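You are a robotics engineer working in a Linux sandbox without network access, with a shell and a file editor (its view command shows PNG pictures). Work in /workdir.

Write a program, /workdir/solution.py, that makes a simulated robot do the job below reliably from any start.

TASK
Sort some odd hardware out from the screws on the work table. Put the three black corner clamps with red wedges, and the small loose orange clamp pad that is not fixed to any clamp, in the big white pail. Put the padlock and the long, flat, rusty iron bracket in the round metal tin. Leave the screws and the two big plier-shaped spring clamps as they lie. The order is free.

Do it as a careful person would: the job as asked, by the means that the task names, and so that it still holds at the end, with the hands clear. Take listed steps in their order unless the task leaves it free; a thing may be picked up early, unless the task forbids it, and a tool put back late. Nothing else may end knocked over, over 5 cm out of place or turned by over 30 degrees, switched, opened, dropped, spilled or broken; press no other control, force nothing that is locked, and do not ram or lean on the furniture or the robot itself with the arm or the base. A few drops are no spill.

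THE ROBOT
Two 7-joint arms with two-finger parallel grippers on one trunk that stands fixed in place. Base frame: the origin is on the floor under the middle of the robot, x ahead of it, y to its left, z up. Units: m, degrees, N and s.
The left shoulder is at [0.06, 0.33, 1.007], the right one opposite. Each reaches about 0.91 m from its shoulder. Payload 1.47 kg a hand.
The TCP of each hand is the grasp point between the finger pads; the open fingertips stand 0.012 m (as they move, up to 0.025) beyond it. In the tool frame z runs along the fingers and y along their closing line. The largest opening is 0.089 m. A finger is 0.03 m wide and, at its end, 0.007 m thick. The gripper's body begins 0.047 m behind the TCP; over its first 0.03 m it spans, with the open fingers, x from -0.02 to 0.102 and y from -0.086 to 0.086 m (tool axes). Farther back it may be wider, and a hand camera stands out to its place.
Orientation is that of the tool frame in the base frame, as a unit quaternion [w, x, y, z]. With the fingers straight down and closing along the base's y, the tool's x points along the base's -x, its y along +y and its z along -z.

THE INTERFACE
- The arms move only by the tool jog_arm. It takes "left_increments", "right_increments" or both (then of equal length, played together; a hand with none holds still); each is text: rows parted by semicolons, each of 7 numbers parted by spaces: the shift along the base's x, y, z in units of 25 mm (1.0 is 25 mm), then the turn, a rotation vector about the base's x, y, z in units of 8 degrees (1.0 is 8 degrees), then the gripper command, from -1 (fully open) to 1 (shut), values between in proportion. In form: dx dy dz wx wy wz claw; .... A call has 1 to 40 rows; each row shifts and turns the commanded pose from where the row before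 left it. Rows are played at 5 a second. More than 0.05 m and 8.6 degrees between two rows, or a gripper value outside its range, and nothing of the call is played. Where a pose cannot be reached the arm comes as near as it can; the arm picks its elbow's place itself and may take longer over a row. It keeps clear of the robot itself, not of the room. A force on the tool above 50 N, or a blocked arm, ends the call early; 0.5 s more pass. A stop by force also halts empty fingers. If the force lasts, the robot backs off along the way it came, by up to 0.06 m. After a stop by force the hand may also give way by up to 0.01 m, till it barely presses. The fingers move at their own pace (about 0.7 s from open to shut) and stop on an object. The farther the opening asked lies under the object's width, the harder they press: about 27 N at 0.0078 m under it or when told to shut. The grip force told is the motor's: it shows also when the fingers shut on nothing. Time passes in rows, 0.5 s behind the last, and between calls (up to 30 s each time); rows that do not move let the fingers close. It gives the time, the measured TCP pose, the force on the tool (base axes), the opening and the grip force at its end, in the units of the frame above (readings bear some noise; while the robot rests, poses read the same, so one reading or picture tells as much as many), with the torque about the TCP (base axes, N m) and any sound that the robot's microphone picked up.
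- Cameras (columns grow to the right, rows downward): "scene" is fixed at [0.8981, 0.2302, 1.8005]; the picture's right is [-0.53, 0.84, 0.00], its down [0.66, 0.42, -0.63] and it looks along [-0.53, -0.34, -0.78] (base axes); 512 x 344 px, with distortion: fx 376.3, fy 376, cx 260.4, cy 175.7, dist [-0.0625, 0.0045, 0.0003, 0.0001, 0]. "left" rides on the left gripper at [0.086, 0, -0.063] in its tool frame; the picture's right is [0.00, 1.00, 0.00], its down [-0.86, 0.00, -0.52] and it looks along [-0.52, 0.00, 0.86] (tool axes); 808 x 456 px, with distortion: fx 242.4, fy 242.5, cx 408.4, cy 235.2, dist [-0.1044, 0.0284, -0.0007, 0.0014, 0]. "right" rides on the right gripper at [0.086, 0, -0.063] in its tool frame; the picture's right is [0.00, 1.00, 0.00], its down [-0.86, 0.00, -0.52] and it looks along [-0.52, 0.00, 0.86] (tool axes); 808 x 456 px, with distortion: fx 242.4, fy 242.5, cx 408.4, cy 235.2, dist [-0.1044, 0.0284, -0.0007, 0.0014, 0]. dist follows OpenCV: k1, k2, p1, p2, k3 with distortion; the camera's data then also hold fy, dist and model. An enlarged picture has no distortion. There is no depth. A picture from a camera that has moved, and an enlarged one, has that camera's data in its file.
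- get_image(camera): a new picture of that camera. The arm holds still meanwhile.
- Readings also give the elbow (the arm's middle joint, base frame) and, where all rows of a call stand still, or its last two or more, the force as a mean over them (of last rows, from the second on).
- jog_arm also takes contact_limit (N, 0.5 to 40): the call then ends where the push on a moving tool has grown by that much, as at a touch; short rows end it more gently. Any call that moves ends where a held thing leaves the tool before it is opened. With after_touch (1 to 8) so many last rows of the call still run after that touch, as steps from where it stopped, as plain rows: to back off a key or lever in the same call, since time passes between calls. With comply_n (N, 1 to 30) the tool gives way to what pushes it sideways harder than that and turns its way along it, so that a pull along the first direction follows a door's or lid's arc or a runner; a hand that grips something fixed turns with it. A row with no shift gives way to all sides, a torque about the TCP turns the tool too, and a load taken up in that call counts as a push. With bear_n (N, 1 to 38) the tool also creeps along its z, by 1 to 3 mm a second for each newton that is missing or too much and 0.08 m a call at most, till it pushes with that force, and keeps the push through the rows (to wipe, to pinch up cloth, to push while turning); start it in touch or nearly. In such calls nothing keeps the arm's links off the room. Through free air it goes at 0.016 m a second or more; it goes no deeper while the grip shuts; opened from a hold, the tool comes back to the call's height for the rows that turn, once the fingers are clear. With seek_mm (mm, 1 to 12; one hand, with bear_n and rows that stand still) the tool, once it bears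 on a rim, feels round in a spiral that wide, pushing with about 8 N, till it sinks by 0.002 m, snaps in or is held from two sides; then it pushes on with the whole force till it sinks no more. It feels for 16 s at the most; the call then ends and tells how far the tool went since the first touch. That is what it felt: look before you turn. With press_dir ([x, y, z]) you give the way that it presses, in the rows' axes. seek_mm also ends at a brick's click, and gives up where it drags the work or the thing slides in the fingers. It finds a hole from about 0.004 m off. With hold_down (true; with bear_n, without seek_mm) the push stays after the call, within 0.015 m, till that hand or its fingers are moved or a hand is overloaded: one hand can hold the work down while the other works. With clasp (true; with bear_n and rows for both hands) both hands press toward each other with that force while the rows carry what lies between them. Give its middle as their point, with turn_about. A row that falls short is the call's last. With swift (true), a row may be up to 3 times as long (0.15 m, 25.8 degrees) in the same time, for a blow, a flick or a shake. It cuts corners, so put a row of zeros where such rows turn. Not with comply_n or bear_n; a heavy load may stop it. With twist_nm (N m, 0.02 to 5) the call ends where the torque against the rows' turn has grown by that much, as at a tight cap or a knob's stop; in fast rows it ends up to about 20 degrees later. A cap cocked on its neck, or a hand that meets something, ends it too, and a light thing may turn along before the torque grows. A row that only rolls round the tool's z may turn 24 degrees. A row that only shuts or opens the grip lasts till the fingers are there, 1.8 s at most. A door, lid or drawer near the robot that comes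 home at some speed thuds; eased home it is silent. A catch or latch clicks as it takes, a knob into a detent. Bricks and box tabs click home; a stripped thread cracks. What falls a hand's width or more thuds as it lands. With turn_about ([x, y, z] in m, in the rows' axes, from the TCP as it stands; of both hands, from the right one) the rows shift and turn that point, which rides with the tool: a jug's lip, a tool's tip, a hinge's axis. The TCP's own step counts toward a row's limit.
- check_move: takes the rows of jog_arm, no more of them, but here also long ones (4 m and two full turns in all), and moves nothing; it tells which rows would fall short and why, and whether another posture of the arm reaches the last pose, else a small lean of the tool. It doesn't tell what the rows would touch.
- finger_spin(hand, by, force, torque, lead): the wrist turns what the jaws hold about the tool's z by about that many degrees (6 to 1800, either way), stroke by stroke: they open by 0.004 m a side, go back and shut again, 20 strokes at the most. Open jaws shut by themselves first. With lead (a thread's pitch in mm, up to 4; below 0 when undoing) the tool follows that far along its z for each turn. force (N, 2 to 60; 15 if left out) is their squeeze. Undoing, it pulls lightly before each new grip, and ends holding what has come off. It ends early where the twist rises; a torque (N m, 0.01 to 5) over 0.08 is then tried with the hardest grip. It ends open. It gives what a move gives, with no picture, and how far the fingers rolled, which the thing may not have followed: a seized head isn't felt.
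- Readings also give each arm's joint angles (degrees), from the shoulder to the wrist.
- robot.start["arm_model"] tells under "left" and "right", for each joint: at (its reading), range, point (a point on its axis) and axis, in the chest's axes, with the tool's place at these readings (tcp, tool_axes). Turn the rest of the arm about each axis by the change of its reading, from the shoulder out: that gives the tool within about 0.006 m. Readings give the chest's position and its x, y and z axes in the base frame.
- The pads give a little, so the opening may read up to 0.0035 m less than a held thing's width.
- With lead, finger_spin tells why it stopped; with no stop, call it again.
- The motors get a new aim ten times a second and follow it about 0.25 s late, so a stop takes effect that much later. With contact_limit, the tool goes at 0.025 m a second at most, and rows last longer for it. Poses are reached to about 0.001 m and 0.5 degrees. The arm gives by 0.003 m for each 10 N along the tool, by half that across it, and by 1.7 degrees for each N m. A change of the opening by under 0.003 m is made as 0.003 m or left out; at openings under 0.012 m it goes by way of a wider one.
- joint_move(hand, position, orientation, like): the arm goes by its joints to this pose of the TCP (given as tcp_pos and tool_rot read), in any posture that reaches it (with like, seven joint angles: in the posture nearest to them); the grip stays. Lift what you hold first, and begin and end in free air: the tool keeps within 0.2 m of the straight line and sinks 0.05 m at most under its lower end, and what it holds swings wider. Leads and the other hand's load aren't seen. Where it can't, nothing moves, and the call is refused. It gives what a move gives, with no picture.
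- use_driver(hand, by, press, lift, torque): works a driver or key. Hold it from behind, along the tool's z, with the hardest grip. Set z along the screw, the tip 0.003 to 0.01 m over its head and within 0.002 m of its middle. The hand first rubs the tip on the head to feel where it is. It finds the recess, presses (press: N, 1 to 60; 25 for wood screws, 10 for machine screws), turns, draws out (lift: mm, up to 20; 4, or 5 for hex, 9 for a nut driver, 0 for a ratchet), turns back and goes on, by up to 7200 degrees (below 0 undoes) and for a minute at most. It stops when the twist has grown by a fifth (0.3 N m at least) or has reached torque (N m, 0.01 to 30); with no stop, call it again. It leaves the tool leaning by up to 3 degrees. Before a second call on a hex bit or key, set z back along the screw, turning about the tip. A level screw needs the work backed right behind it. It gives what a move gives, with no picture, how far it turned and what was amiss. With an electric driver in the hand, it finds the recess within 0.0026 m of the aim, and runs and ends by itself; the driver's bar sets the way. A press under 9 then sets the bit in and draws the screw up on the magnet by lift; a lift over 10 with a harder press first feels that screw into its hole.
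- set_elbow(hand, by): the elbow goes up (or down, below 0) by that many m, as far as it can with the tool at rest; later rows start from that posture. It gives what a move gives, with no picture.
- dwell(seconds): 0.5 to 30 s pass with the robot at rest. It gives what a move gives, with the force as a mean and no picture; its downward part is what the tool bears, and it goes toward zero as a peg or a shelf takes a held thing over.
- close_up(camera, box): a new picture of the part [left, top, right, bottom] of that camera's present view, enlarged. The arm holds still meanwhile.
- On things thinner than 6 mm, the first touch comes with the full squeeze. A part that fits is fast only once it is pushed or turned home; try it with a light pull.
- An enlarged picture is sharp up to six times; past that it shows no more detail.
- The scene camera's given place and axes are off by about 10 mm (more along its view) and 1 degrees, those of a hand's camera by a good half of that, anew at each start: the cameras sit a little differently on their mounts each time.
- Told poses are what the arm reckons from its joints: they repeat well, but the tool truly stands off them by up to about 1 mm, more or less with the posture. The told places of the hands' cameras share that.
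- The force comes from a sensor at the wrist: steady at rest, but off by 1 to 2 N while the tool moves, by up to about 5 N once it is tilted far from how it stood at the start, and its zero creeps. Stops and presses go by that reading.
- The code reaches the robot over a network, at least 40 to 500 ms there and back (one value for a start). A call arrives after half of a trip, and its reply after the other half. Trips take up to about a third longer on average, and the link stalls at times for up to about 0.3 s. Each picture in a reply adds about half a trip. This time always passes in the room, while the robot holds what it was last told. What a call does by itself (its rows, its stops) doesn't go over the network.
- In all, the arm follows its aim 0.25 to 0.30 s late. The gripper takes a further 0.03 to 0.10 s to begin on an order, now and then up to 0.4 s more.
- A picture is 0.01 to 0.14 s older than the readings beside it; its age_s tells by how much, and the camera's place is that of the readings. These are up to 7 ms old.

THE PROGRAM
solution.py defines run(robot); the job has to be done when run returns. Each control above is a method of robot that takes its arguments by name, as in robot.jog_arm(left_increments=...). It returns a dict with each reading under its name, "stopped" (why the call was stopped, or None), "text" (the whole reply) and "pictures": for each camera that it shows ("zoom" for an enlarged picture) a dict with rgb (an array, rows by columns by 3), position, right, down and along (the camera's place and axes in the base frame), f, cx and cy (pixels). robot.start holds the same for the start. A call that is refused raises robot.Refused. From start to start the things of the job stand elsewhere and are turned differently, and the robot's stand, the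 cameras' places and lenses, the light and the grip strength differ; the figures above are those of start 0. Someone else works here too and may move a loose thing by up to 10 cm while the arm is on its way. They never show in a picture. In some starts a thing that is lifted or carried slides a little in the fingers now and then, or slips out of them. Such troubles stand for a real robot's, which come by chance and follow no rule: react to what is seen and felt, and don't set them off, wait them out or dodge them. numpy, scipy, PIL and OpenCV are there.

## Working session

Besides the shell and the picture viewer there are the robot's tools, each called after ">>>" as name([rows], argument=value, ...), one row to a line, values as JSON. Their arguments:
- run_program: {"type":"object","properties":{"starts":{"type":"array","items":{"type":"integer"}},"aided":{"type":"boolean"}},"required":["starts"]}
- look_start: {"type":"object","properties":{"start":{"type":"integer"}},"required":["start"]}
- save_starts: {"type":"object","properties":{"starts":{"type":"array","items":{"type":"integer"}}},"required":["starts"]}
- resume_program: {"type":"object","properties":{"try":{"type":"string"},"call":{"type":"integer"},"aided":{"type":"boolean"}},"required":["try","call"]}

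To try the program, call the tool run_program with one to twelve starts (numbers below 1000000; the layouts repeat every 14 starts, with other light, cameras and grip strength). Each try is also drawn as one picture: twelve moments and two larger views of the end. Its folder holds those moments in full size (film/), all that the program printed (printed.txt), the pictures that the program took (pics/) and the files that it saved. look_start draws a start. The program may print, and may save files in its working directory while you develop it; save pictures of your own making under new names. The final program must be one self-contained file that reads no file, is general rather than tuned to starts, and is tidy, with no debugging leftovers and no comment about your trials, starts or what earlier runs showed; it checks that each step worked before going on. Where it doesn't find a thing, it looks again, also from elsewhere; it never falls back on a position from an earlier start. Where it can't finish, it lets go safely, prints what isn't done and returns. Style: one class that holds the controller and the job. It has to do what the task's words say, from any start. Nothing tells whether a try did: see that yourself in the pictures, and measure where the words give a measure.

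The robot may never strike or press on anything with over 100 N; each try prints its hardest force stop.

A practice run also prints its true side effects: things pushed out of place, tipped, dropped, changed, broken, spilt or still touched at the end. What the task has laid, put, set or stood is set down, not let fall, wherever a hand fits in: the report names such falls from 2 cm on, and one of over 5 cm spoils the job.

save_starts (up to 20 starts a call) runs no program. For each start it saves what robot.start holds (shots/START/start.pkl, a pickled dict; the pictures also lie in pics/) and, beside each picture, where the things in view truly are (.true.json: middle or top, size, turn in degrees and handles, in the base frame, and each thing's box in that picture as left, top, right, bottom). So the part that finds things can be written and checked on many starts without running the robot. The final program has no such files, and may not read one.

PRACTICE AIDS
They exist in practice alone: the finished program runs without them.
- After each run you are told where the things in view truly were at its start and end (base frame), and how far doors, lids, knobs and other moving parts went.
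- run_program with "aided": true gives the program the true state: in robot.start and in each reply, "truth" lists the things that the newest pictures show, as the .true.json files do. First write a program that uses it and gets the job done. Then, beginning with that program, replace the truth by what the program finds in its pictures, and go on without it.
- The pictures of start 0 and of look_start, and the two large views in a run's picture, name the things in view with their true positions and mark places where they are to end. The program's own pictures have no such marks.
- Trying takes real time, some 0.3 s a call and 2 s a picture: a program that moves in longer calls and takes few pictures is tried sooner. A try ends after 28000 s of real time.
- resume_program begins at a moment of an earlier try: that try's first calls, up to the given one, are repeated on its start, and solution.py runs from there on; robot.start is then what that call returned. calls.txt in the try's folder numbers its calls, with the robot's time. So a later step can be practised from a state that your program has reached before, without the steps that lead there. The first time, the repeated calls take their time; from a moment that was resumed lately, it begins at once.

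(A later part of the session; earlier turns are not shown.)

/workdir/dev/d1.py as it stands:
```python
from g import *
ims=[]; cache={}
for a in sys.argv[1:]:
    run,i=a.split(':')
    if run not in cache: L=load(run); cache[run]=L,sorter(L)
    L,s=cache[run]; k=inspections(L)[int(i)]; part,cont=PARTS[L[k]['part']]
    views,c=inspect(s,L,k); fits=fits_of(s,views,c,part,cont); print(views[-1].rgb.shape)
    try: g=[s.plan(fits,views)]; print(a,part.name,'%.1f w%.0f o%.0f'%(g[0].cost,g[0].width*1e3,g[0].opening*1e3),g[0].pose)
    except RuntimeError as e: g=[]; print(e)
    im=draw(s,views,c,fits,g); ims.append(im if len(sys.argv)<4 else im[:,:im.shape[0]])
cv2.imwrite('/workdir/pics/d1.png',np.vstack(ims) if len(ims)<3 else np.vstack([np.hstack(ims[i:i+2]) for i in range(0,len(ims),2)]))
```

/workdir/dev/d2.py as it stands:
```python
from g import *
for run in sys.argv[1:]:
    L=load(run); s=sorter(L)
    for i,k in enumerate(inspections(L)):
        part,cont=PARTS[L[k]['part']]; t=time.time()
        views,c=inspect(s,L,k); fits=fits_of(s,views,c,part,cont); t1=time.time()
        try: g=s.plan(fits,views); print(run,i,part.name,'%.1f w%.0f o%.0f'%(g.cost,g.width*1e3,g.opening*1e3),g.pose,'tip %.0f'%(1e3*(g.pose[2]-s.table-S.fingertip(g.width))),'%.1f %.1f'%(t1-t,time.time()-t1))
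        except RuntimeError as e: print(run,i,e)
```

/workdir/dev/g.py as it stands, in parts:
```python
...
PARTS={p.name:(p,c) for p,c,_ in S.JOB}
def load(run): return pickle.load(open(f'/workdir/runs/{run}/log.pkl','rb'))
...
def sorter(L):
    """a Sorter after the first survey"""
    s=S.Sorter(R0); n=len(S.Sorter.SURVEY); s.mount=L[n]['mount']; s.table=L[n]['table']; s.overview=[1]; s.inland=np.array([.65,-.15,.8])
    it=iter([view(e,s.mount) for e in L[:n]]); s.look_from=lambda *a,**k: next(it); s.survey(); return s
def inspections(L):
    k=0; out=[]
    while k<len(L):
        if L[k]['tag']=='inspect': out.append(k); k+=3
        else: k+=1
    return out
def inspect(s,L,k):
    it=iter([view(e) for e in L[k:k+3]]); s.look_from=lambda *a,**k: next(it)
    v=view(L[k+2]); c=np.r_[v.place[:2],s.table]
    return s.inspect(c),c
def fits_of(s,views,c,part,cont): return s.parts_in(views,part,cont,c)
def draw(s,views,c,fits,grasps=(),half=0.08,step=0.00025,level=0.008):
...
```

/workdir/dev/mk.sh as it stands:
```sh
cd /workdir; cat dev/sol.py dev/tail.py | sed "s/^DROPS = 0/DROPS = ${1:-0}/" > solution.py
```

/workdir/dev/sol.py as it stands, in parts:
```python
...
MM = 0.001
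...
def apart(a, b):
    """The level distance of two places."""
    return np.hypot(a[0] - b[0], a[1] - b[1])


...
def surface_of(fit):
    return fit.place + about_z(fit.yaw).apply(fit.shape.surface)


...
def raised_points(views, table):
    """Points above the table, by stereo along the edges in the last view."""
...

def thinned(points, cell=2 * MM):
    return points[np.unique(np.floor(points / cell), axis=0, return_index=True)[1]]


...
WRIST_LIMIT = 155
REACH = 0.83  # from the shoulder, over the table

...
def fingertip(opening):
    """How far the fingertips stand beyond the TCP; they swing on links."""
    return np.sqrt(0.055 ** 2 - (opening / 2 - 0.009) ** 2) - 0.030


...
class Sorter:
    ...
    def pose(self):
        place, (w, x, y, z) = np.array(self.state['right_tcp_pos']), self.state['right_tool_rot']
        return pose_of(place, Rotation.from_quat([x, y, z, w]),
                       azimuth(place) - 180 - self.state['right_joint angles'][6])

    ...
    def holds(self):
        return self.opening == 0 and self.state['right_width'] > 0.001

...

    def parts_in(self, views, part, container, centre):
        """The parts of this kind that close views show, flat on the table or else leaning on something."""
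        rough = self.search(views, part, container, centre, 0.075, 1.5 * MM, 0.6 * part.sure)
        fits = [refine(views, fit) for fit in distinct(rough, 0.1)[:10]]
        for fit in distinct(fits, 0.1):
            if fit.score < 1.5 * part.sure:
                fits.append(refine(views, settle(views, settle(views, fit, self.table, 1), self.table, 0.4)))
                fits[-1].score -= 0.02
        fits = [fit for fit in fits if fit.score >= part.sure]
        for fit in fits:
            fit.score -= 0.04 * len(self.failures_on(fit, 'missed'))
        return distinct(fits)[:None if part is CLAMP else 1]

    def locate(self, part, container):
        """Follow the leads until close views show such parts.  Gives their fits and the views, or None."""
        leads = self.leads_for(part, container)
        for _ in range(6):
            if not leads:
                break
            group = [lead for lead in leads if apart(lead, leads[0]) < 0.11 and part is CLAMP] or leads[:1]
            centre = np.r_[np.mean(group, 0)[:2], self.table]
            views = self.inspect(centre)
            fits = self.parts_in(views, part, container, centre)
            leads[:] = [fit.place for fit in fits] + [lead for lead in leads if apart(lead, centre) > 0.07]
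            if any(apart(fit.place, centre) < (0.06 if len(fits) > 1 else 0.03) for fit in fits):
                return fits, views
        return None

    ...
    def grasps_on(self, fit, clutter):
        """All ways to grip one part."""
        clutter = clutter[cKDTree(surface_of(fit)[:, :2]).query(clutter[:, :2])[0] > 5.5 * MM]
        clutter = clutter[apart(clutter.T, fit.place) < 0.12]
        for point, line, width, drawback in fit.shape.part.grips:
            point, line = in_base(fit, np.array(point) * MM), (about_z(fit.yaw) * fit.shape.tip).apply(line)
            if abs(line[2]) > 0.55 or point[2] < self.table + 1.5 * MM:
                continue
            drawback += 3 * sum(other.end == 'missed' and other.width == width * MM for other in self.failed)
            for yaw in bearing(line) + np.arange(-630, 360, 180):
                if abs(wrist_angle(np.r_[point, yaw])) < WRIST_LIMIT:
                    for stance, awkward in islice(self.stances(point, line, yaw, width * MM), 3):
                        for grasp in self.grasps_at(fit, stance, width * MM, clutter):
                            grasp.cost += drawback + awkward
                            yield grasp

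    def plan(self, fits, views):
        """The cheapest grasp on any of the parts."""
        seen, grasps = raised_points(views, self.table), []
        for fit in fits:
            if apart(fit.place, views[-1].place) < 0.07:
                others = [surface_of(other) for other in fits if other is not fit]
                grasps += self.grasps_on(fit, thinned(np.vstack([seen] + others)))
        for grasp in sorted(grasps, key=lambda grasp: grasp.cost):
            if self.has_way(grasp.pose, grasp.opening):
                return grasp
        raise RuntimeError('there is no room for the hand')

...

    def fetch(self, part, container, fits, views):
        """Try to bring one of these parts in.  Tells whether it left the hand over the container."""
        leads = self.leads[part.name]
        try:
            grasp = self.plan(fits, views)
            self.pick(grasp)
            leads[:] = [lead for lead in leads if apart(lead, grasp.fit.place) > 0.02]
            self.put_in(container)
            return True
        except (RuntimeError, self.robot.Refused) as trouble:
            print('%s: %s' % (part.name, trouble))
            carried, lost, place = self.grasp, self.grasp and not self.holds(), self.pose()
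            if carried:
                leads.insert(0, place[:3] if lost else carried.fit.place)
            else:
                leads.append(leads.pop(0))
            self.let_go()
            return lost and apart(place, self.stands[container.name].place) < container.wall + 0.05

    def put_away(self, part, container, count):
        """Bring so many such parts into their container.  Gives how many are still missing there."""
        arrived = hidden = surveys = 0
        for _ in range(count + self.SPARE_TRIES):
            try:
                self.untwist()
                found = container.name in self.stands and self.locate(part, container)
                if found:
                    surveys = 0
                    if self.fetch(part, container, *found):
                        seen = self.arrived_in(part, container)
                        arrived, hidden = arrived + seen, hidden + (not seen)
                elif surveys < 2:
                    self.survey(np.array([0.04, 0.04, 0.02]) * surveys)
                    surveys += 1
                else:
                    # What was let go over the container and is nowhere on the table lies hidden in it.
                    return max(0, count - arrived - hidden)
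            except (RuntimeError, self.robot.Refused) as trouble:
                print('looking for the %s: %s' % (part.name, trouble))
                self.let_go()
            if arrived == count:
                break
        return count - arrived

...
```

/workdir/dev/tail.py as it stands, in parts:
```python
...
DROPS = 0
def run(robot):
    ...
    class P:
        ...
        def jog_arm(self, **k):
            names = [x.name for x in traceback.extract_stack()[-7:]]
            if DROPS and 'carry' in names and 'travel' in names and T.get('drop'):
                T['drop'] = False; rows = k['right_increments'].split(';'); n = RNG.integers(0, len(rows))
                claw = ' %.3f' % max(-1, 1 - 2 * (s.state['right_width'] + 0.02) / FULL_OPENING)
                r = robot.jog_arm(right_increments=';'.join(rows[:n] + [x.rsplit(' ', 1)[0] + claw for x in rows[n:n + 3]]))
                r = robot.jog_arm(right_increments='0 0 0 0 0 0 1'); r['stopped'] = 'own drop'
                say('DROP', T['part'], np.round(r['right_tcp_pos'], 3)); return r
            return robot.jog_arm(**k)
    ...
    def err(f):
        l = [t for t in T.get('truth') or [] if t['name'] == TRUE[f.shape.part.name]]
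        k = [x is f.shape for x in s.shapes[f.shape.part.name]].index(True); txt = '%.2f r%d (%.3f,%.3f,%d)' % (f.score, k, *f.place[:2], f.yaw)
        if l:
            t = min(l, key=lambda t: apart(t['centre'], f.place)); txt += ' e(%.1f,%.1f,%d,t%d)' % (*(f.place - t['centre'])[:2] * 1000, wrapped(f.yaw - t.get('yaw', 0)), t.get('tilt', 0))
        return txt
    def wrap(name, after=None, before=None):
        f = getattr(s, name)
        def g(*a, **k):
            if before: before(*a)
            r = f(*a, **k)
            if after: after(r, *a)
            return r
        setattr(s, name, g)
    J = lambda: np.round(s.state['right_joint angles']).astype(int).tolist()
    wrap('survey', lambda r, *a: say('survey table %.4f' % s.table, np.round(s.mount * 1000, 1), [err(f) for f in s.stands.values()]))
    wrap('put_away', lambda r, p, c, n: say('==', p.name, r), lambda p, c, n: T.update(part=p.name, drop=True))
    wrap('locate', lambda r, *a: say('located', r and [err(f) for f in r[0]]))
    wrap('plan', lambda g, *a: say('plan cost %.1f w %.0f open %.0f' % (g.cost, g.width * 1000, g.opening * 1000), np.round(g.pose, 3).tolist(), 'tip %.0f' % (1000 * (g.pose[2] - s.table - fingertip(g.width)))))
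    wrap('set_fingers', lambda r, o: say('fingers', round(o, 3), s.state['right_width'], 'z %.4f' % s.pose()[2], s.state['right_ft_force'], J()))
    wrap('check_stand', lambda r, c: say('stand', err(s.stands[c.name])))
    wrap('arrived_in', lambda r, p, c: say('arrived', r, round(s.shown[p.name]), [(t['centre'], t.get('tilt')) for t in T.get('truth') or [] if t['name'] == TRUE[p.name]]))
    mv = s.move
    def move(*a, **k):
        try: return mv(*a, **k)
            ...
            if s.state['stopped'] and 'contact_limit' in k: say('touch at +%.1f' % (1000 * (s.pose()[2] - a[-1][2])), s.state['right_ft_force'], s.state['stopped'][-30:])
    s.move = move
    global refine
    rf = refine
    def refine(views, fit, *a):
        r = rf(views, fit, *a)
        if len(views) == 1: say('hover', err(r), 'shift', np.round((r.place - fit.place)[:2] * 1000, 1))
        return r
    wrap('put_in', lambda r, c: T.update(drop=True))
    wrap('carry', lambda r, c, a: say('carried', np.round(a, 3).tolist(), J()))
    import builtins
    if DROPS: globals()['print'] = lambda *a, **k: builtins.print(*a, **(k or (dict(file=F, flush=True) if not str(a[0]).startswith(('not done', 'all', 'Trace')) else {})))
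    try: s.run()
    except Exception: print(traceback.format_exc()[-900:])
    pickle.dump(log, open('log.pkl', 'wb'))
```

```bash
cd /workdir/dev; cat > e7.py <<'EOF'
# regression: fits and plans of the logged part in each distinct inspection
from g import *
TRUE = {'corner clamp': 'corner clamp', 'loose clamp pad': 'orange clamp pad', 'padlock': 'padlock', 'iron bracket': 'rusty iron bracket'}
for run in sys.argv[1:]:
    L=load(run); s=sorter(L); done=[]
    for k in inspections(L):
        if k+2>=len(L) or L[k+2]['tag']!='inspect' or L[k+1]['tag']!='inspect': continue
        part,cont=PARTS[L[k]['part']]
        ts=[t for t in L[k+2]['truth'] if t['name']==TRUE[part.name]]
        key=(part.name,np.round(L[k+2]['pic']['position'][:2],1).tolist(),sorted((np.round(np.array(t['centre'])/0.03).tolist(),t['tilt']) for t in ts))
        if key in done: continue
        done.append(key); t0=time.time()
        views,c=inspect(s,L,k); fits=fits_of(s,views,c,part,cont); t1=time.time(); txt=''
        for f in fits:
            t=min(ts,key=lambda t:S.apart(t['centre'],f.place)) if ts else dict(centre=[0,0,0],tilt=-1)
            txt+=' %.2f%s e%.0f t%d/%d'%(f.score,'' if any(x is f.shape for x in s.shapes[part.name]) else 'F',1000*S.apart(f.place,t['centre']),np.degrees(f.shape.tip.magnitude()),t['tilt'])
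        try:
            g=s.plan(fits,views) if fits else None
            if g: txt+=' | %.1f w%.0f o%.0f lean %s tip %.0f'%(g.cost,g.width*1e3,g.opening*1e3,g.pose[4:].round(),1e3*(g.pose[2]-s.table-S.fingertip(g.width)))
        except RuntimeError as e: txt+=' | '+str(e)
        print(run[4:],k,part.name[-5:],'n%d'%sum(S.apart(t['centre'],c)<0.075 for t in ts),txt,'%.0f+%.0fs'%(t1-t0,time.time()-t1),flush=True)
EOF
export OMP_NUM_THREADS=1; (python3 e7.py 017_start8 017_start9 > /tmp/a.txt 2>&1 &  python3 e7.py 017_start10 017_start11 > /tmp/b.txt 2>&1; wait); cat /tmp/a.txt /tmp/b.txt
```

```text
start8 7 p pad n1  0.83 e1 t0/0 | 1.5 w12 o26 lean [ 2. -8.] tip 4 1+1s
start8 11 p pad n1  0.83 e0 t90/90 | 42.2 w14 o28 lean [-19. -22.] tip 7 1+1s
start8 18 p pad n1  0.83 e1 t90/90 | there is no room for the hand 1+0s
start8 38 p pad n1  0.82 e1 t90/90 | 11.6 w14 o28 lean [-13. -13.] tip 6 1+0s
start8 46 clamp n3  0.63 e1 t0/0 0.61 e1 t0/0 0.58 e0 t0/0 | 2.3 w52 o66 lean [ 4. -7.] tip 11 2+1s
start8 50 clamp n1  0.63 e1 t0/0 0.37 e17 t0/0 | 2.3 w76 o89 lean [0. 0.] tip 8 3+1s
start8 60 clamp n1  0.65 e1 t0/0 | 2.0 w76 o89 lean [0. 0.] tip 8 2+1s
start8 64 clamp n1  0.49F e2 t16/14 | 1.8 w24 o38 lean [14.  6.] tip 10 2+1s
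start8 67 clamp n1  0.52 e5 t0/14 | 2.0 w76 o89 lean [0. 0.] tip 8 2+1s
start8 80 clamp n1  0.42 e2 t165/166 | 17.2 w52 o66 lean [ 16. -20.] tip 10 2+1s
start8 92 clamp n1  0.64 e1 t0/2 | 3.5 w76 o89 lean [-6.  5.] tip 8 2+1s
start8 95 clamp n1  0.65 e1 t0/2 | 3.5 w76 o89 lean [-6.  5.] tip 8 2+1s
start8 108 dlock n1  0.70 e1 t0/0 | 13.9 w38 o48 lean [-6.  5.] tip 5 1+0s
start8 121 acket n1  0.86F e1 t0/0 | 0.4 w3 o17 lean [-0. -0.] tip 4 3+0s
start9 7 p pad n1  0.85 e2 t0/0 | 0.3 w12 o26 lean [0. 0.] tip 4 1+0s
start9 11 p pad n0  1+0s
start9 21 p pad n1  0.79 e0 t90/90 | 0.3 w14 o28 lean [0. 0.] tip 6 1+0s
start9 27 clamp n3  0.63 e2 t0/0 0.60 e2 t0/0 0.57 e2 t0/0 | 2.0 w52 o66 lean [ 4. -7.] tip 11 2+2s
start9 31 clamp n2  0.61 e2 t0/0 0.48F e3 t14/16 | 2.0 w24 o38 lean [  3. -11.] tip 16 3+1s
start9 41 clamp n1  0.61 e2 t0/0 | 3.2 w52 o66 lean [0. 0.] tip 19 2+1s
start9 45 clamp n1  0.50F e3 t15/16 | 0.8 w52 o66 lean [  4. -12.] tip 19 3+1s
start9 61 clamp n1  0.61 e2 t0/0 | 1.1 w24 o38 lean [0. 0.] tip 3 2+1s
start9 65 clamp n0  0.52 e3 t90/90 | there is no room for the hand 2+0s
start9 68 clamp n1  0.51 e3 t90/90 | 0.2 w42 o56 lean [-0.  0.] tip 15 2+1s
start9 84 dlock n1  0.72 e3 t0/0 | 0.1 w38 o52 lean [0. 0.] tip 5 1+0s
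start9 88 dlock n0  2+0s
start9 91 dlock n0  0.45 e249 t90/90 | there is no room for the hand 2+0s
start9 94 dlock n0  0.49F e242 t93/90 | there is no room for the hand 2+1s
start9 97 dlock n0  1+0s
start9 100 dlock n0  1+0s
start9 103 dlock n0  1+0s
start9 106 acket n0  0.76F e6 t0/0 | there is no room for the hand 2+0s
start10 7 p pad n1  0.85 e1 t0/0 | 1.1 w18 o32 lean [0. 0.] tip 4 1+0s
start10 11 p pad n0  1+0s
start10 21 p pad n1  0.53 e3 t90/90 | 106.3 w14 o21 lean [-0.  0.] tip 6 2+0s
start10 49 clamp n3  0.64 e2 t0/0 0.61 e2 t0/0 0.57 e1 t0/0 | 1.3 w52 o66 lean [ 3. -2.] tip 10 2+2s
start10 53 clamp n1  0.64 e1 t0/0 0.41F e1 t93/90 | 3.3 w52 o66 lean [ 2. -8.] tip 19 5+1s
start10 62 clamp n1  0.65 e2 t0/0 0.39F e7 t93/90 | 2.0 w76 o89 lean [0. 0.] tip 8 3+1s
start10 66 clamp n1  0.49F e3 t96/88 | 1.0 w42 o56 lean [ 6. -0.] tip 21 2+1s
start10 69 clamp n2  0.52F e3 t94/87 0.40F e1 t89/90 | 2.3 w76 o89 lean [0. 1.] tip 19 6+1s
start10 82 clamp n1  0.50F e1 t91/90 | 7.3 w76 o89 lean [10. 16.] tip 19 4+1s
start10 95 dlock n1  0.73 e1 t0/0 | 2.5 w38 o52 lean [0. 0.] tip 5 1+0s
start10 100 dlock n0  1+0s
start10 103 dlock n0  1+0s
start10 113 dlock n1  0.46 e2 t90/91 | 0.4 w17 o31 lean [ 0. -0.] tip 11 1+0s
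start10 123 dlock n0  1+0s
start10 126 dlock n0  2+0s
start10 129 dlock n0  1+0s
start10 132 acket n0  0.86F e3 t0/0 | there is no room for the hand 1+0s
start11 7 p pad n1  0.86 e0 t0/0 | 0.4 w12 o26 lean [0. 0.] tip 4 1+1s
start11 11 p pad n0  0.86 e0 t90/90 | there is no room for the hand 1+0s
start11 14 p pad n1  0.87 e0 t90/90 | 6.1 w14 o28 lean [ 6. -5.] tip 6 1+0s
start11 26 p pad n1  0.86 e1 t90/90 | 1.7 w14 o28 lean [-6.  5.] tip 6 1+0s
start11 30 p pad n1  0.87 e1 t90/90 | 0.1 w14 o28 lean [0. 0.] tip 6 1+0s
start11 36 clamp n3  0.63 e1 t0/0 0.59 e1 t0/0 0.59 e1 t0/0 | 2.1 w52 o66 lean [ 4. -7.] tip 11 2+2s
start11 40 clamp n1  0.53F e1 t11/11 | 1.5 w24 o38 lean [10.  5.] tip 6 2+1s
start11 49 clamp n2  0.64 e1 t0/0 0.58 e1 t0/0 | 4.5 w52 o66 lean [ 8. -0.] tip 19 2+1s
start11 53 clamp n1  0.62 e1 t0/0 | 3.0 w76 o89 lean [0. 0.] tip 12 2+1s
start11 69 clamp n1  0.49 e1 t90/90 | 0.3 w42 o56 lean [-0. -0.] tip 16 3+1s
start11 93 dlock n1  0.71 e0 t0/0 | 8.9 w38 o48 lean [-6.  5.] tip 5 2+1s
start11 97 dlock n1  0.73 e2 t0/0 | 19.9 w38 o45 lean [-6.  5.] tip 5 2+1s
start11 123 dlock n1  0.71 e2 t0/0 | 9.6 w38 o48 lean [-6.  5.] tip 5 1+0s
start11 133 acket n1  0.84 e1 t0/0 | 0.4 w3 o17 lean [0. 0.] tip 5 3+0s
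start11 137 acket n1  0.84 e1 t0/0 | 0.4 w3 o17 lean [0. 0.] tip 5 3+0s
start11 144 acket n1  0.87 e1 t0/0 | 0.4 w3 o17 lean [0. 0.] tip 5 3+0s
start11 147 acket n1  0.87 e1 t0/0 | 0.4 w3 o17 lean [0. 0.] tip 5 3+0s
```

```bash
cd /workdir/dev; cat > e2.py <<'EOF'
# python3 e2.py run:k[:part] ... : fits
from g import *
ims=[]; cache={}
for a in sys.argv[1:]:
    run,k,*p=a.split(':'); k=int(k)
    if run not in cache: L=load(run); cache={run:(L,sorter(L))}
    L,s=cache[run]; part,cont=PARTS[L[k]['part']] if not p else [(x,c) for x,c,_ in S.JOB if p[0] in x.name][0]
    views,c=inspect(s,L,k); fits=fits_of(s,views,c,part,cont)
    print(a,[('%.2f'%f.score,f.shape.tip.inv().apply(S.UP).round(2).tolist(),f.place.round(3).tolist(),round(f.yaw)) for f in fits])
    try: g=[s.plan(fits,views)]
    except RuntimeError: g=[]
    im=draw(s,views,np.r_[fits[0].place[:2],s.table] if fits else c,fits,g,half=0.06,step=0.0003); ims.append(np.vstack(np.split(im,2,1)))
cv2.imwrite('/workdir/pics/e2.png',np.hstack(ims))
EOF
python3 e2.py 017_start9:91 017_start9:94 017_start10:113 017_start8:50
```

```text
017_start9:91 [('0.45', [1.0, 0.0, 0.0], [0.871, -0.192, 0.801], 346)]
017_start9:94 [('0.49', [0.66, 0.75, -0.05], [0.869, -0.205, 0.8], -61)]
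017_start10:113 [('0.46', [1.0, 0.0, 0.0], [0.664, -0.302, 0.8], 167)]
017_start8:50 [('0.63', [0.0, 0.0, 1.0], [0.591, -0.191, 0.799], 109), ('0.37', [0.0, 0.0, 1.0], [0.565, -0.232, 0.799], 267)]
```

View /workdir/pics/e2.png

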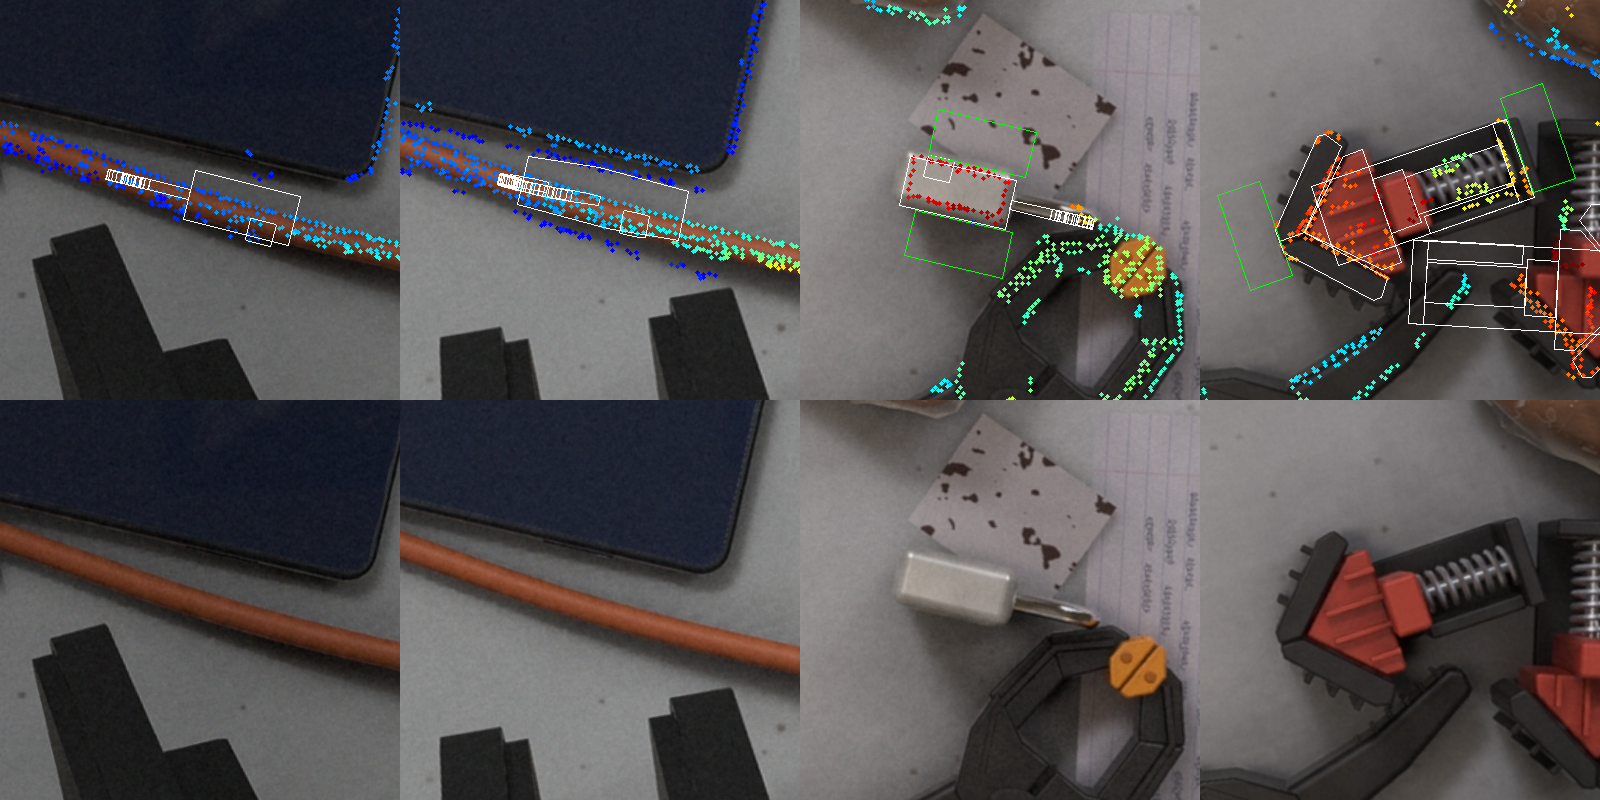

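```bash
cd /workdir/dev; python3 - <<'EOF'
s=open('sol.py').read()
def rep(a,b,n=1):
    global s
    assert s.count(a)==n,(a,s.count(a)); s=s.replace(a,b)
rep('''def thinned(points''','''def stands_out(fit, raised):
    """Whether stereo shows something about as high as the part where it is thought to lie."""
    surface = surface_of(fit)
    high = surface[surface[:, 2] > (fit.place[2] + surface[:, 2].max()) / 2]
    return (cKDTree(high).query(raised)[0] < 4 * MM).sum() >= 8


def thinned(points''')
rep("def parts_in(self, views, part, container, centre):","def parts_in(self, views, raised, part, container, centre):")
rep('''        fits = [fit for fit in fits if fit.score >= part.sure]
''','''        fits = [fit for fit in fits if fit.score >= (1 if stands_out(fit, raised) else 1.3) * part.sure]
''')
rep('''            fits = self.parts_in(views, part, container, centre)
''','''            raised = raised_points(views, self.table)
            fits = self.parts_in(views, raised, part, container, centre)
''')
rep('''                return fits, views
''','''                return fits, raised, centre
''')
rep('''        """Follow the leads until close views show such parts.  Gives their fits and the views, or None."""''',
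'''        """Follow the leads until close views show such parts.

        Gives their fits, the raised points around them and the middle of the views; or None.
        """''')
rep('''    def plan(self, fits, views):
        """The cheapest grasp on any of the parts."""
        seen, grasps = raised_points(views, self.table), []
        for fit in fits:
            if apart(fit.place, views[-1].place) < 0.07:''','''    def plan(self, fits, raised, centre):
        """The cheapest grasp on any of the parts that lie well within the views."""
        grasps = []
        for fit in fits:
            if apart(fit.place, centre) < 0.07:''')
rep("thinned(np.vstack([seen] + others))","thinned(np.vstack([raised] + others))")
rep("def fetch(self, part, container, fits, views):","def fetch(self, part, container, found):")
rep("grasp = self.plan(fits, views)","grasp = self.plan(*found)")
rep("self.fetch(part, container, *found)","self.fetch(part, container, found)")
rep('''            if abs(line[2]) > 0.55 or point[2] < self.table + 1.5 * MM:
                continue
''','''            if abs(line[2]) > 0.55:
                continue
            drawback += 30 * (point[2] < self.table + 1.5 * MM)
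''')
rep("REACH = 0.83","REACH = 0.82")
open('sol.py','w').write(s)
g=open('g.py').read()
g=g.replace("return s.parts_in(views,part,cont,c)","s.raised=S.raised_points(views,s.table); return s.parts_in(views,s.raised,part,cont,c)")
open('g.py','w').write(g)
for f in ('e2.py','e7.py','d2.py','d1.py'):
    g=open(f).read(); open(f,'w').write(g.replace("s.plan(fits,views)","s.plan(fits,s.raised,c)"))
t=open('tail.py').read()
a=t.index("            names = [x.name for x in traceback.extract_stack()[-7:]]"); b=t.index("                claw = ")
t=t[:a]+'''            rows = k.get('right_increments', '').split(';')
            if DROPS and s.grasp and s.opening == 0 and T.get('drop') is not None and s.holds():
              n = T['drop']; T['drop'] -= len(rows)
              if T['drop'] < 0:
                T['drop'] = None
'''+t[b:]
t=t.replace("r = robot.jog_arm(right_increments=';'.join(rows[:n] + [x.rsplit(' ', 1)[0] + claw for x in rows[n:n + 3]]))","r = robot.jog_arm(**dict(k, right_increments=';'.join(rows[:n] + [x.rsplit(' ', 1)[0] + claw for x in (rows + ['0 0 0 0 0 0 0'])[n:n + 2]])))")
t=t.replace("lambda p, c, n: T.update(part=p.name, drop=True))","lambda p, c, n: T.update(part=p.name, drop=RNG.integers(2, 24) if p.name != T.get('part') and ('had', p.name) not in T else None) or T.update({('had', p.name): 1}))")
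t=t.replace("wrap('put_in', lambda r, c: T.update(drop=True))","wrap('put_in', lambda r, c: T.update(drop=RNG.integers(2, 24)))")
t=t.replace("k = [x is f.shape for x in s.shapes[f.shape.part.name]].index(True); txt = '%.2f r%d (%.3f,%.3f,%d)' % (f.score, k,","k = ([x is f.shape for x in s.shapes[f.shape.part.name]] + [True]).index(True); k = 'r%d' % k if k < len(f.shape.part.rests) else 'F%d' % np.degrees(f.shape.tip.magnitude()); txt = '%.2f %s (%.3f,%.3f,%d)' % (f.score, k,")
open('tail.py','w').write(t)
EOF
cat > e8.py <<'EOF'
# false positives: every part in every distinct inspection
from g import *
TRUE = {'corner clamp': 'corner clamp', 'loose clamp pad': 'orange clamp pad', 'padlock': 'padlock', 'iron bracket': 'rusty iron bracket'}
for run in sys.argv[1:]:
    L=load(run); s=sorter(L); done=[]; n=0
    for k in inspections(L):
        if k+2>=len(L) or L[k+2]['tag']!='inspect' or L[k+1]['tag']!='inspect': continue
        key=(L[k]['part'],np.round(np.array(L[k+2]['pic']['position'][:2])/0.06).tolist())
        if key in done: continue
        done.append(key); views,c=inspect(s,L,k); raised=S.raised_points(views,s.table)
        for part,cont,_ in S.JOB:
            ts=[t for e in L[k:k+3] for t in e['truth'] if t['name']==TRUE[part.name]]
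            fits=s.parts_in(views,raised,part,cont,c); n+=1
            for f in fits:
                e=min([S.apart(t['centre'],f.place) for t in ts]+[1])
                if e>0.008: print(run[4:],k,part.name,'FALSE %.2f e%.0f off%.0f'%(f.score,e*1000,1000*S.apart(f.place,c)),f.place[:2],S.stands_out(f,raised),flush=True)
                elif not S.stands_out(f,raised) and part is not S.BRACKET: print(run[4:],k,part.name,'flat %.2f off%.0f'%(f.score,1000*S.apart(f.place,c)))
            for t in L[k+2]['truth']:
                if t['name']==TRUE[part.name] and S.apart(t['centre'],c)<0.07 and S.apart(t['centre'],s.stands[cont.name].place)>cont.wall and not any(S.apart(t['centre'],f.place)<0.008 for f in fits): print(run[4:],k,part.name,'MISSED',t['centre'],t['tilt'],flush=True)
    print(run,n)
EOF
export OMP_NUM_THREADS=1; (python3 e8.py 017_start8 017_start9 > /tmp/a.txt 2>&1 &  python3 e8.py 017_start10 017_start11 > /tmp/b.txt 2>&1; wait); cat /tmp/a.txt /tmp/b.txt
```

```text
017_start8 48
017_start9 60
017_start10 60
017_start11 52
```

```bash
cd /workdir; bash dev/mk.sh 1; python3 -m pyflakes dev/sol.py; python3 -c "import ast;ast.parse(open('solution.py').read())"; awk 'length>120{print FILENAME": "FNR}' dev/sol.py
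```

```text
python3.13: No module named pyflakes
```

>>> run_program(starts=[12,13,1,3], aided=true)

```text
start 12: the program ran to its end; ended at 1811 s after 725 calls; force stops 0; side effects: wall plug was pushed out of place; picture: runs/018_start12/film.png
truly, at the start (base frame, m): padlock middle [0.636, -0.238, 0.809], turned -128.0 degrees; sorting tin middle [0.417, -0.12, 0.829], turned -90.0 degrees; corner clamp middle [0.577, -0.145, 0.817], turned 178.0 degrees; white pail middle [0.432, 0.19, 0.9], turned -90.0 degrees; corner clamp middle [0.594, -0.088, 0.817], turned 108.0 degrees; corner clamp middle [0.644, -0.059, 0.817], turned -60.0 degrees; orange clamp pad middle [0.415, -0.281, 0.807], turned -14.0 degrees; rusty iron bracket middle [0.463, 0.021, 0.806], turned -168.0 degrees
truly, at the end (base frame, m): padlock middle [0.417, -0.126, 0.812], turned -105.0 degrees; sorting tin middle [0.417, -0.12, 0.829], turned -90.0 degrees; corner clamp middle [0.452, 0.21, 0.826], turned 144.0 degrees; white pail middle [0.432, 0.186, 0.9], turned -91.0 degrees; corner clamp middle [0.431, 0.157, 0.856], turned -20.0 degrees; corner clamp middle [0.435, 0.177, 0.826], turned 139.0 degrees; orange clamp pad middle [0.468, -0.153, 0.806], turned 178.0 degrees; rusty iron bracket middle [0.383, -0.059, 0.796], turned -6.0 degrees; spring clamp middle [0.494, -0.065, 0.81], turned 101.0 degrees; clamp handle middle [0.493, -0.226, 0.81], turned to -0.0 degrees (shut 0.0, open 46.0); spring clamp middle [0.518, -0.192, 0.811], turned -37.0 degrees; clamp handle middle [0.535, -0.058, 0.81], turned to -0.0 degrees (shut 0.0, open 46.0); 3 x 12 mm zinc screw middle [0.4, 0.09, 0.802], turned -90.0 degrees; red clamp wedge middle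 [0.439, 0.152, 0.851], slid to -0.0 (shut 0.0, open 0.02); 50 mm yellow wall plug middle [0.531, 0.027, 0.804], turned -96.0 degrees; handwritten cutting list middle [0.54, -0.277, 0.802], its own corners [[0.488, -0.225, 0.814], [0.484, -0.325, 0.814], [0.618, -0.33, 0.799], [0.623, -0.231, 0.8]], 91% lying open
truly, parts that move: tuck tab turns from 5 (shut) to 100 (open) degrees: 72 at the start, 72 to 72 on the way, 72 at the end; tuck tab turns from 5 (shut) to 100 (open) degrees: 68 at the start, 68 to 68 on the way, 68 at the end; tuck tab turns from 5 (shut) to 100 (open) degrees: 30 at the start, 30 to 30 on the way, 30 at the end; paint-stained carton lid turns from 0 (shut) to 200 (open) degrees: 150 at the start, 150 to 150 on the way, 150 at the end; red clamp wedge slides from 0 (shut) to 20 (open) mm: -0 at the start, -0 to -0 on the way, -0 at the end; clamp handle turns from 0 (shut) to 46 (open) degrees: -0 at the start, -0 to -0 on the way, -0 at the end; clamp handle turns from 0 (shut) to 46 (open) degrees: -0 at the start, -0 to -0 on the way, -0 at the end; clamp handle turns from 0 (shut) to 46 (open) degrees: -0 at the start, -0 to -0 on the way, -0 at the end
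not done: 1 x loose clamp pad missing in the white pail
not done: 1 x iron bracket missing in the metal tin

start 13: the program ran to its end; ended at 524 s after 246 calls; force stops 0; side effects: none; picture: runs/018_start13/film.png
truly, at the start (base frame, m): padlock middle [0.686, -0.288, 0.809], turned -128.0 degrees; sorting tin middle [0.467, -0.17, 0.829], turned -90.0 degrees; corner clamp middle [0.627, -0.195, 0.817], turned 178.0 degrees; white pail middle [0.482, 0.14, 0.9], turned -90.0 degrees; corner clamp middle [0.644, -0.138, 0.817], turned 108.0 degrees; corner clamp middle [0.694, -0.109, 0.817], turned -60.0 degrees; orange clamp pad middle [0.446, -0.284, 0.807], turned 168.0 degrees; rusty iron bracket middle [0.513, -0.029, 0.806], turned -168.0 degrees; tuck tab middle [0.468, 0.26, 0.884], turned to 70.0 degrees (shut 5.0, open 100.0); side flap middle [0.557, 0.245, 0.872], turned to 112.0 degrees (shut 0.0, open 200.0); small carton lid middle [0.494, 0.271, 0.87], turned to 158.0 degrees (shut 0.0, open 200.0)
truly, at the end (base frame, m): padlock middle [0.477, -0.169, 0.812], turned -109.0 degrees; sorting tin middle [0.469, -0.171, 0.829], turned -90.0 degrees; corner clamp middle [0.465, 0.172, 0.843], turned -149.0 degrees; white pail middle [0.481, 0.142, 0.9], turned -92.0 degrees; corner clamp middle [0.508, 0.144, 0.834], turned 67.0 degrees; corner clamp middle [0.472, 0.121, 0.821], turned 131.0 degrees; orange clamp pad middle [0.438, 0.152, 0.811], turned -7.0 degrees; rusty iron bracket middle [0.464, -0.166, 0.845], turned -24.0 degrees; clamp handle middle [0.542, -0.271, 0.81], turned to -0.0 degrees (shut 0.0, open 46.0); spring clamp middle [0.544, -0.11, 0.81], turned 102.0 degrees; spring clamp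 middle [0.57, -0.239, 0.811], turned -41.0 degrees; clamp handle middle [0.585, -0.102, 0.81], turned to -0.0 degrees (shut 0.0, open 46.0); handwritten cutting list middle [0.59, -0.326, 0.802], its own corners [[0.538, -0.273, 0.814], [0.532, -0.373, 0.814], [0.667, -0.38, 0.799], [0.673, -0.281, 0.8]], 91% lying open; stained paper scrap middle [0.641, -0.246, 0.801], its own corners [[0.635, -0.215, 0.801], [0.611, -0.258, 0.8], [0.646, -0.278, 0.8], [0.67, -0.234, 0.8]], 100% lying open; shelf peg middle [0.644, -0.044, 0.805], turned -140.0 degrees; tied bag of sawdust middle [0.702, -0.207, 0.819]
truly, parts that move: tuck tab turns from 5 (shut) to 100 (open) degrees: 70 at the start, 68 to 70 on the way, 70 at the end; side flap turns from 0 (shut) to 200 (open) degrees: 112 at the start, 112 to 112 on the way, 112 at the end; small carton lid turns from 0 (shut) to 200 (open) degrees: 158 at the start, 158 to 158 on the way, 158 at the end; tuck tab turns from 5 (shut) to 100 (open) degrees: 68 at the start, 68 to 68 on the way, 68 at the end; tuck tab turns from 5 (shut) to 100 (open) degrees: 72 at the start, 72 to 72 on the way, 72 at the end; green door curtain turns from -1 (shut) to 80 (open) degrees: 0.7 at the start, 0.7 to 0.7 on the way, 0.7 at the end; red clamp wedge slides from 0 (shut) to 20 (open) mm: -0 at the start, -0 to -0 on the way, -0 at the end; clamp handle turns from 0 (shut) to 46 (open) degrees: -0 at the start, -0 to -0 on the way, -0 at the end
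all sorted

start 1: the program ran to its end; ended at 763 s after 315 calls; force stops 0; side effects: rusty nail was pushed out of place; picture: runs/018_start1/film.png
truly, at the start (base frame, m): padlock middle [0.698, -0.299, 0.809], turned -142.0 degrees; sorting tin middle [0.467, -0.17, 0.829], turned -90.0 degrees; corner clamp middle [0.627, -0.195, 0.817], turned 178.0 degrees; white pail middle [0.482, 0.14, 0.9], turned -90.0 degrees; corner clamp middle [0.644, -0.138, 0.817], turned 108.0 degrees; corner clamp middle [0.694, -0.109, 0.817], turned -60.0 degrees; orange clamp pad middle [0.448, -0.323, 0.807], turned -105.0 degrees; rusty iron bracket middle [0.46, -0.016, 0.806], turned -176.0 degrees; tuck tab middle [0.468, 0.26, 0.884], turned to 70.0 degrees (shut 5.0, open 100.0); small carton lid middle [0.494, 0.271, 0.87], turned to 158.0 degrees (shut 0.0, open 200.0); side flap middle [0.557, 0.245, 0.872], turned to 112.0 degrees (shut 0.0, open 200.0); side flap middle [0.434, 0.323, 0.865], turned to 72.0 degrees (shut 0.0, open 200.0); side flap middle [0.516, 0.341, 0.866], turned to 152.0 degrees (shut 0.0, open 200.0); bagged 30 mm crystal button middle [0.582, 0.079, 0.804], turned -90.0 degrees; tuck tab middle [0.384, 0.399, 0.887], turned to 72.0 degrees (shut 5.0, open 100.0); small clear bag middle [0.583, 0.079, 0.802]
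truly, at the end (base frame, m): padlock middle [0.464, -0.17, 0.812], turned -132.0 degrees; sorting tin middle [0.462, -0.169, 0.829], turned -86.0 degrees; corner clamp middle [0.513, 0.118, 0.841], turned 94.0 degrees; white pail middle [0.484, 0.137, 0.9], turned -90.0 degrees; corner clamp middle [0.487, 0.171, 0.834], turned -12.0 degrees; corner clamp middle [0.468, 0.121, 0.834], turned 85.0 degrees; orange clamp pad middle [0.437, 0.151, 0.81], turned 44.0 degrees; rusty iron bracket middle [0.457, -0.166, 0.842], turned -15.0 degrees; clamp handle middle [0.542, -0.271, 0.81], turned to -0.0 degrees (shut 0.0, open 46.0); spring clamp middle [0.543, -0.112, 0.81], turned 102.0 degrees; spring clamp middle [0.57, -0.239, 0.811], turned -41.0 degrees; clamp handle middle [0.584, -0.103, 0.81], turned to -0.0 degrees (shut 0.0, open 46.0); shelf peg middle [0.605, -0.111, 0.805], turned 159.0 degrees; handwritten cutting list middle [0.59, -0.326, 0.802], its own corners [[0.538, -0.273, 0.814], [0.533, -0.373, 0.814], [0.667, -0.38, 0.799], [0.673, -0.281, 0.8]], 91% lying open; stained paper scrap middle [0.641, -0.246, 0.801], its own corners [[0.635, -0.215, 0.801], [0.611, -0.258, 0.8], [0.646, -0.278, 0.8], [0.67, -0.234, 0.8]], 100% lying open; shelf peg middle [0.644, -0.045, 0.805], turned -139.0 degrees
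truly, parts that move: tuck tab turns from 5 (shut) to 100 (open) degrees: 70 at the start, 70 to 70 on the way, 70 at the end; small carton lid turns from 0 (shut) to 200 (open) degrees: 158 at the start, 158 to 158 on the way, 158 at the end; side flap turns from 0 (shut) to 200 (open) degrees: 112 at the start, 112 to 112 on the way, 112 at the end; side flap turns from 0 (shut) to 200 (open) degrees: 72 at the start, 72 to 72 on the way, 72 at the end; side flap turns from 0 (shut) to 200 (open) degrees: 152 at the start, 152 to 152 on the way, 152 at the end; tuck tab turns from 5 (shut) to 100 (open) degrees: 72 at the start, 72 to 72 on the way, 72 at the end; tuck tab turns from 5 (shut) to 100 (open) degrees: 68 at the start, 68 to 68 on the way, 68 at the end; green door curtain turns from -1 (shut) to 80 (open) degrees: 0.7 at the start, 0.7 to 0.7 on the way, 0.7 at the end
all sorted

start 3: the program ran to its end; ended at 907 s after 422 calls; force stops 0; side effects: none; picture: runs/018_start3/film.png
truly, at the start (base frame, m): padlock middle [0.686, -0.288, 0.809], turned -128.0 degrees; sorting tin middle [0.467, -0.17, 0.829], turned -90.0 degrees; corner clamp middle [0.627, -0.195, 0.817], turned 178.0 degrees; white pail middle [0.482, 0.14, 0.9], turned -90.0 degrees; corner clamp middle [0.644, -0.138, 0.817], turned 108.0 degrees; corner clamp middle [0.694, -0.109, 0.817], turned -60.0 degrees; orange clamp pad middle [0.439, -0.073, 0.807], turned 48.0 degrees; rusty iron bracket middle [0.513, -0.029, 0.806], turned -168.0 degrees
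truly, at the end (base frame, m): padlock middle [0.464, -0.169, 0.812], turned -95.0 degrees; sorting tin middle [0.462, -0.17, 0.829], turned -93.0 degrees; corner clamp middle [0.493, 0.147, 0.821], turned -39.0 degrees; white pail middle [0.475, 0.141, 0.9], turned -91.0 degrees; corner clamp middle [0.464, 0.129, 0.844], turned -107.0 degrees; corner clamp middle [0.504, 0.156, 0.864], turned 117.0 degrees; orange clamp pad middle [0.527, -0.099, 0.806], turned -28.0 degrees; rusty iron bracket middle [0.457, -0.167, 0.843], turned -75.0 degrees; clamp handle middle [0.542, -0.271, 0.81], turned to -0.0 degrees (shut 0.0, open 46.0); spring clamp middle [0.57, -0.239, 0.811], turned -41.0 degrees; spring clamp middle [0.549, -0.109, 0.81], turned 105.0 degrees; clamp handle middle [0.59, -0.098, 0.81], turned to -0.0 degrees (shut 0.0, open 46.0); handwritten cutting list middle [0.589, -0.326, 0.802], its own corners [[0.538, -0.273, 0.814], [0.532, -0.373, 0.814], [0.667, -0.381, 0.799], [0.673, -0.281, 0.8]], 91% lying open; stained paper scrap middle [0.641, -0.246, 0.801], its own corners [[0.635, -0.215, 0.801], [0.611, -0.258, 0.8], [0.646, -0.278, 0.8], [0.67, -0.234, 0.8]], 100% lying open; red clamp wedge middle [0.463, 0.125, 0.854], slid to -0.0 (shut 0.0, open 0.02); shelf peg middle [0.644, -0.046, 0.805], turned -132.0 degrees
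truly, parts that move: tuck tab turns from 5 (shut) to 100 (open) degrees: 68 at the start, 68 to 68 on the way, 68 at the end; tuck tab turns from 5 (shut) to 100 (open) degrees: 72 at the start, 72 to 72 on the way, 72 at the end; green door curtain turns from -1 (shut) to 80 (open) degrees: 0.7 at the start, 0.7 to 0.7 on the way, 0.7 at the end; red clamp wedge slides from 0 (shut) to 20 (open) mm: -0 at the start, -0 to -0 on the way, -0 at the end; clamp handle turns from 0 (shut) to 46 (open) degrees: -0 at the start, -0 to -0 on the way, -0 at the end; clamp handle turns from 0 (shut) to 46 (open) degrees: -0 at the start, -0 to -0 on the way, -0 at the end; tuck tab turns from 5 (shut) to 100 (open) degrees: 68 at the start, 68 to 70 on the way, 70 at the end; tuck tab turns from 5 (shut) to 100 (open) degrees: 70 at the start, 70 to 70 on the way, 70 at the end
not done: 1 x loose clamp pad missing in the white pail
```

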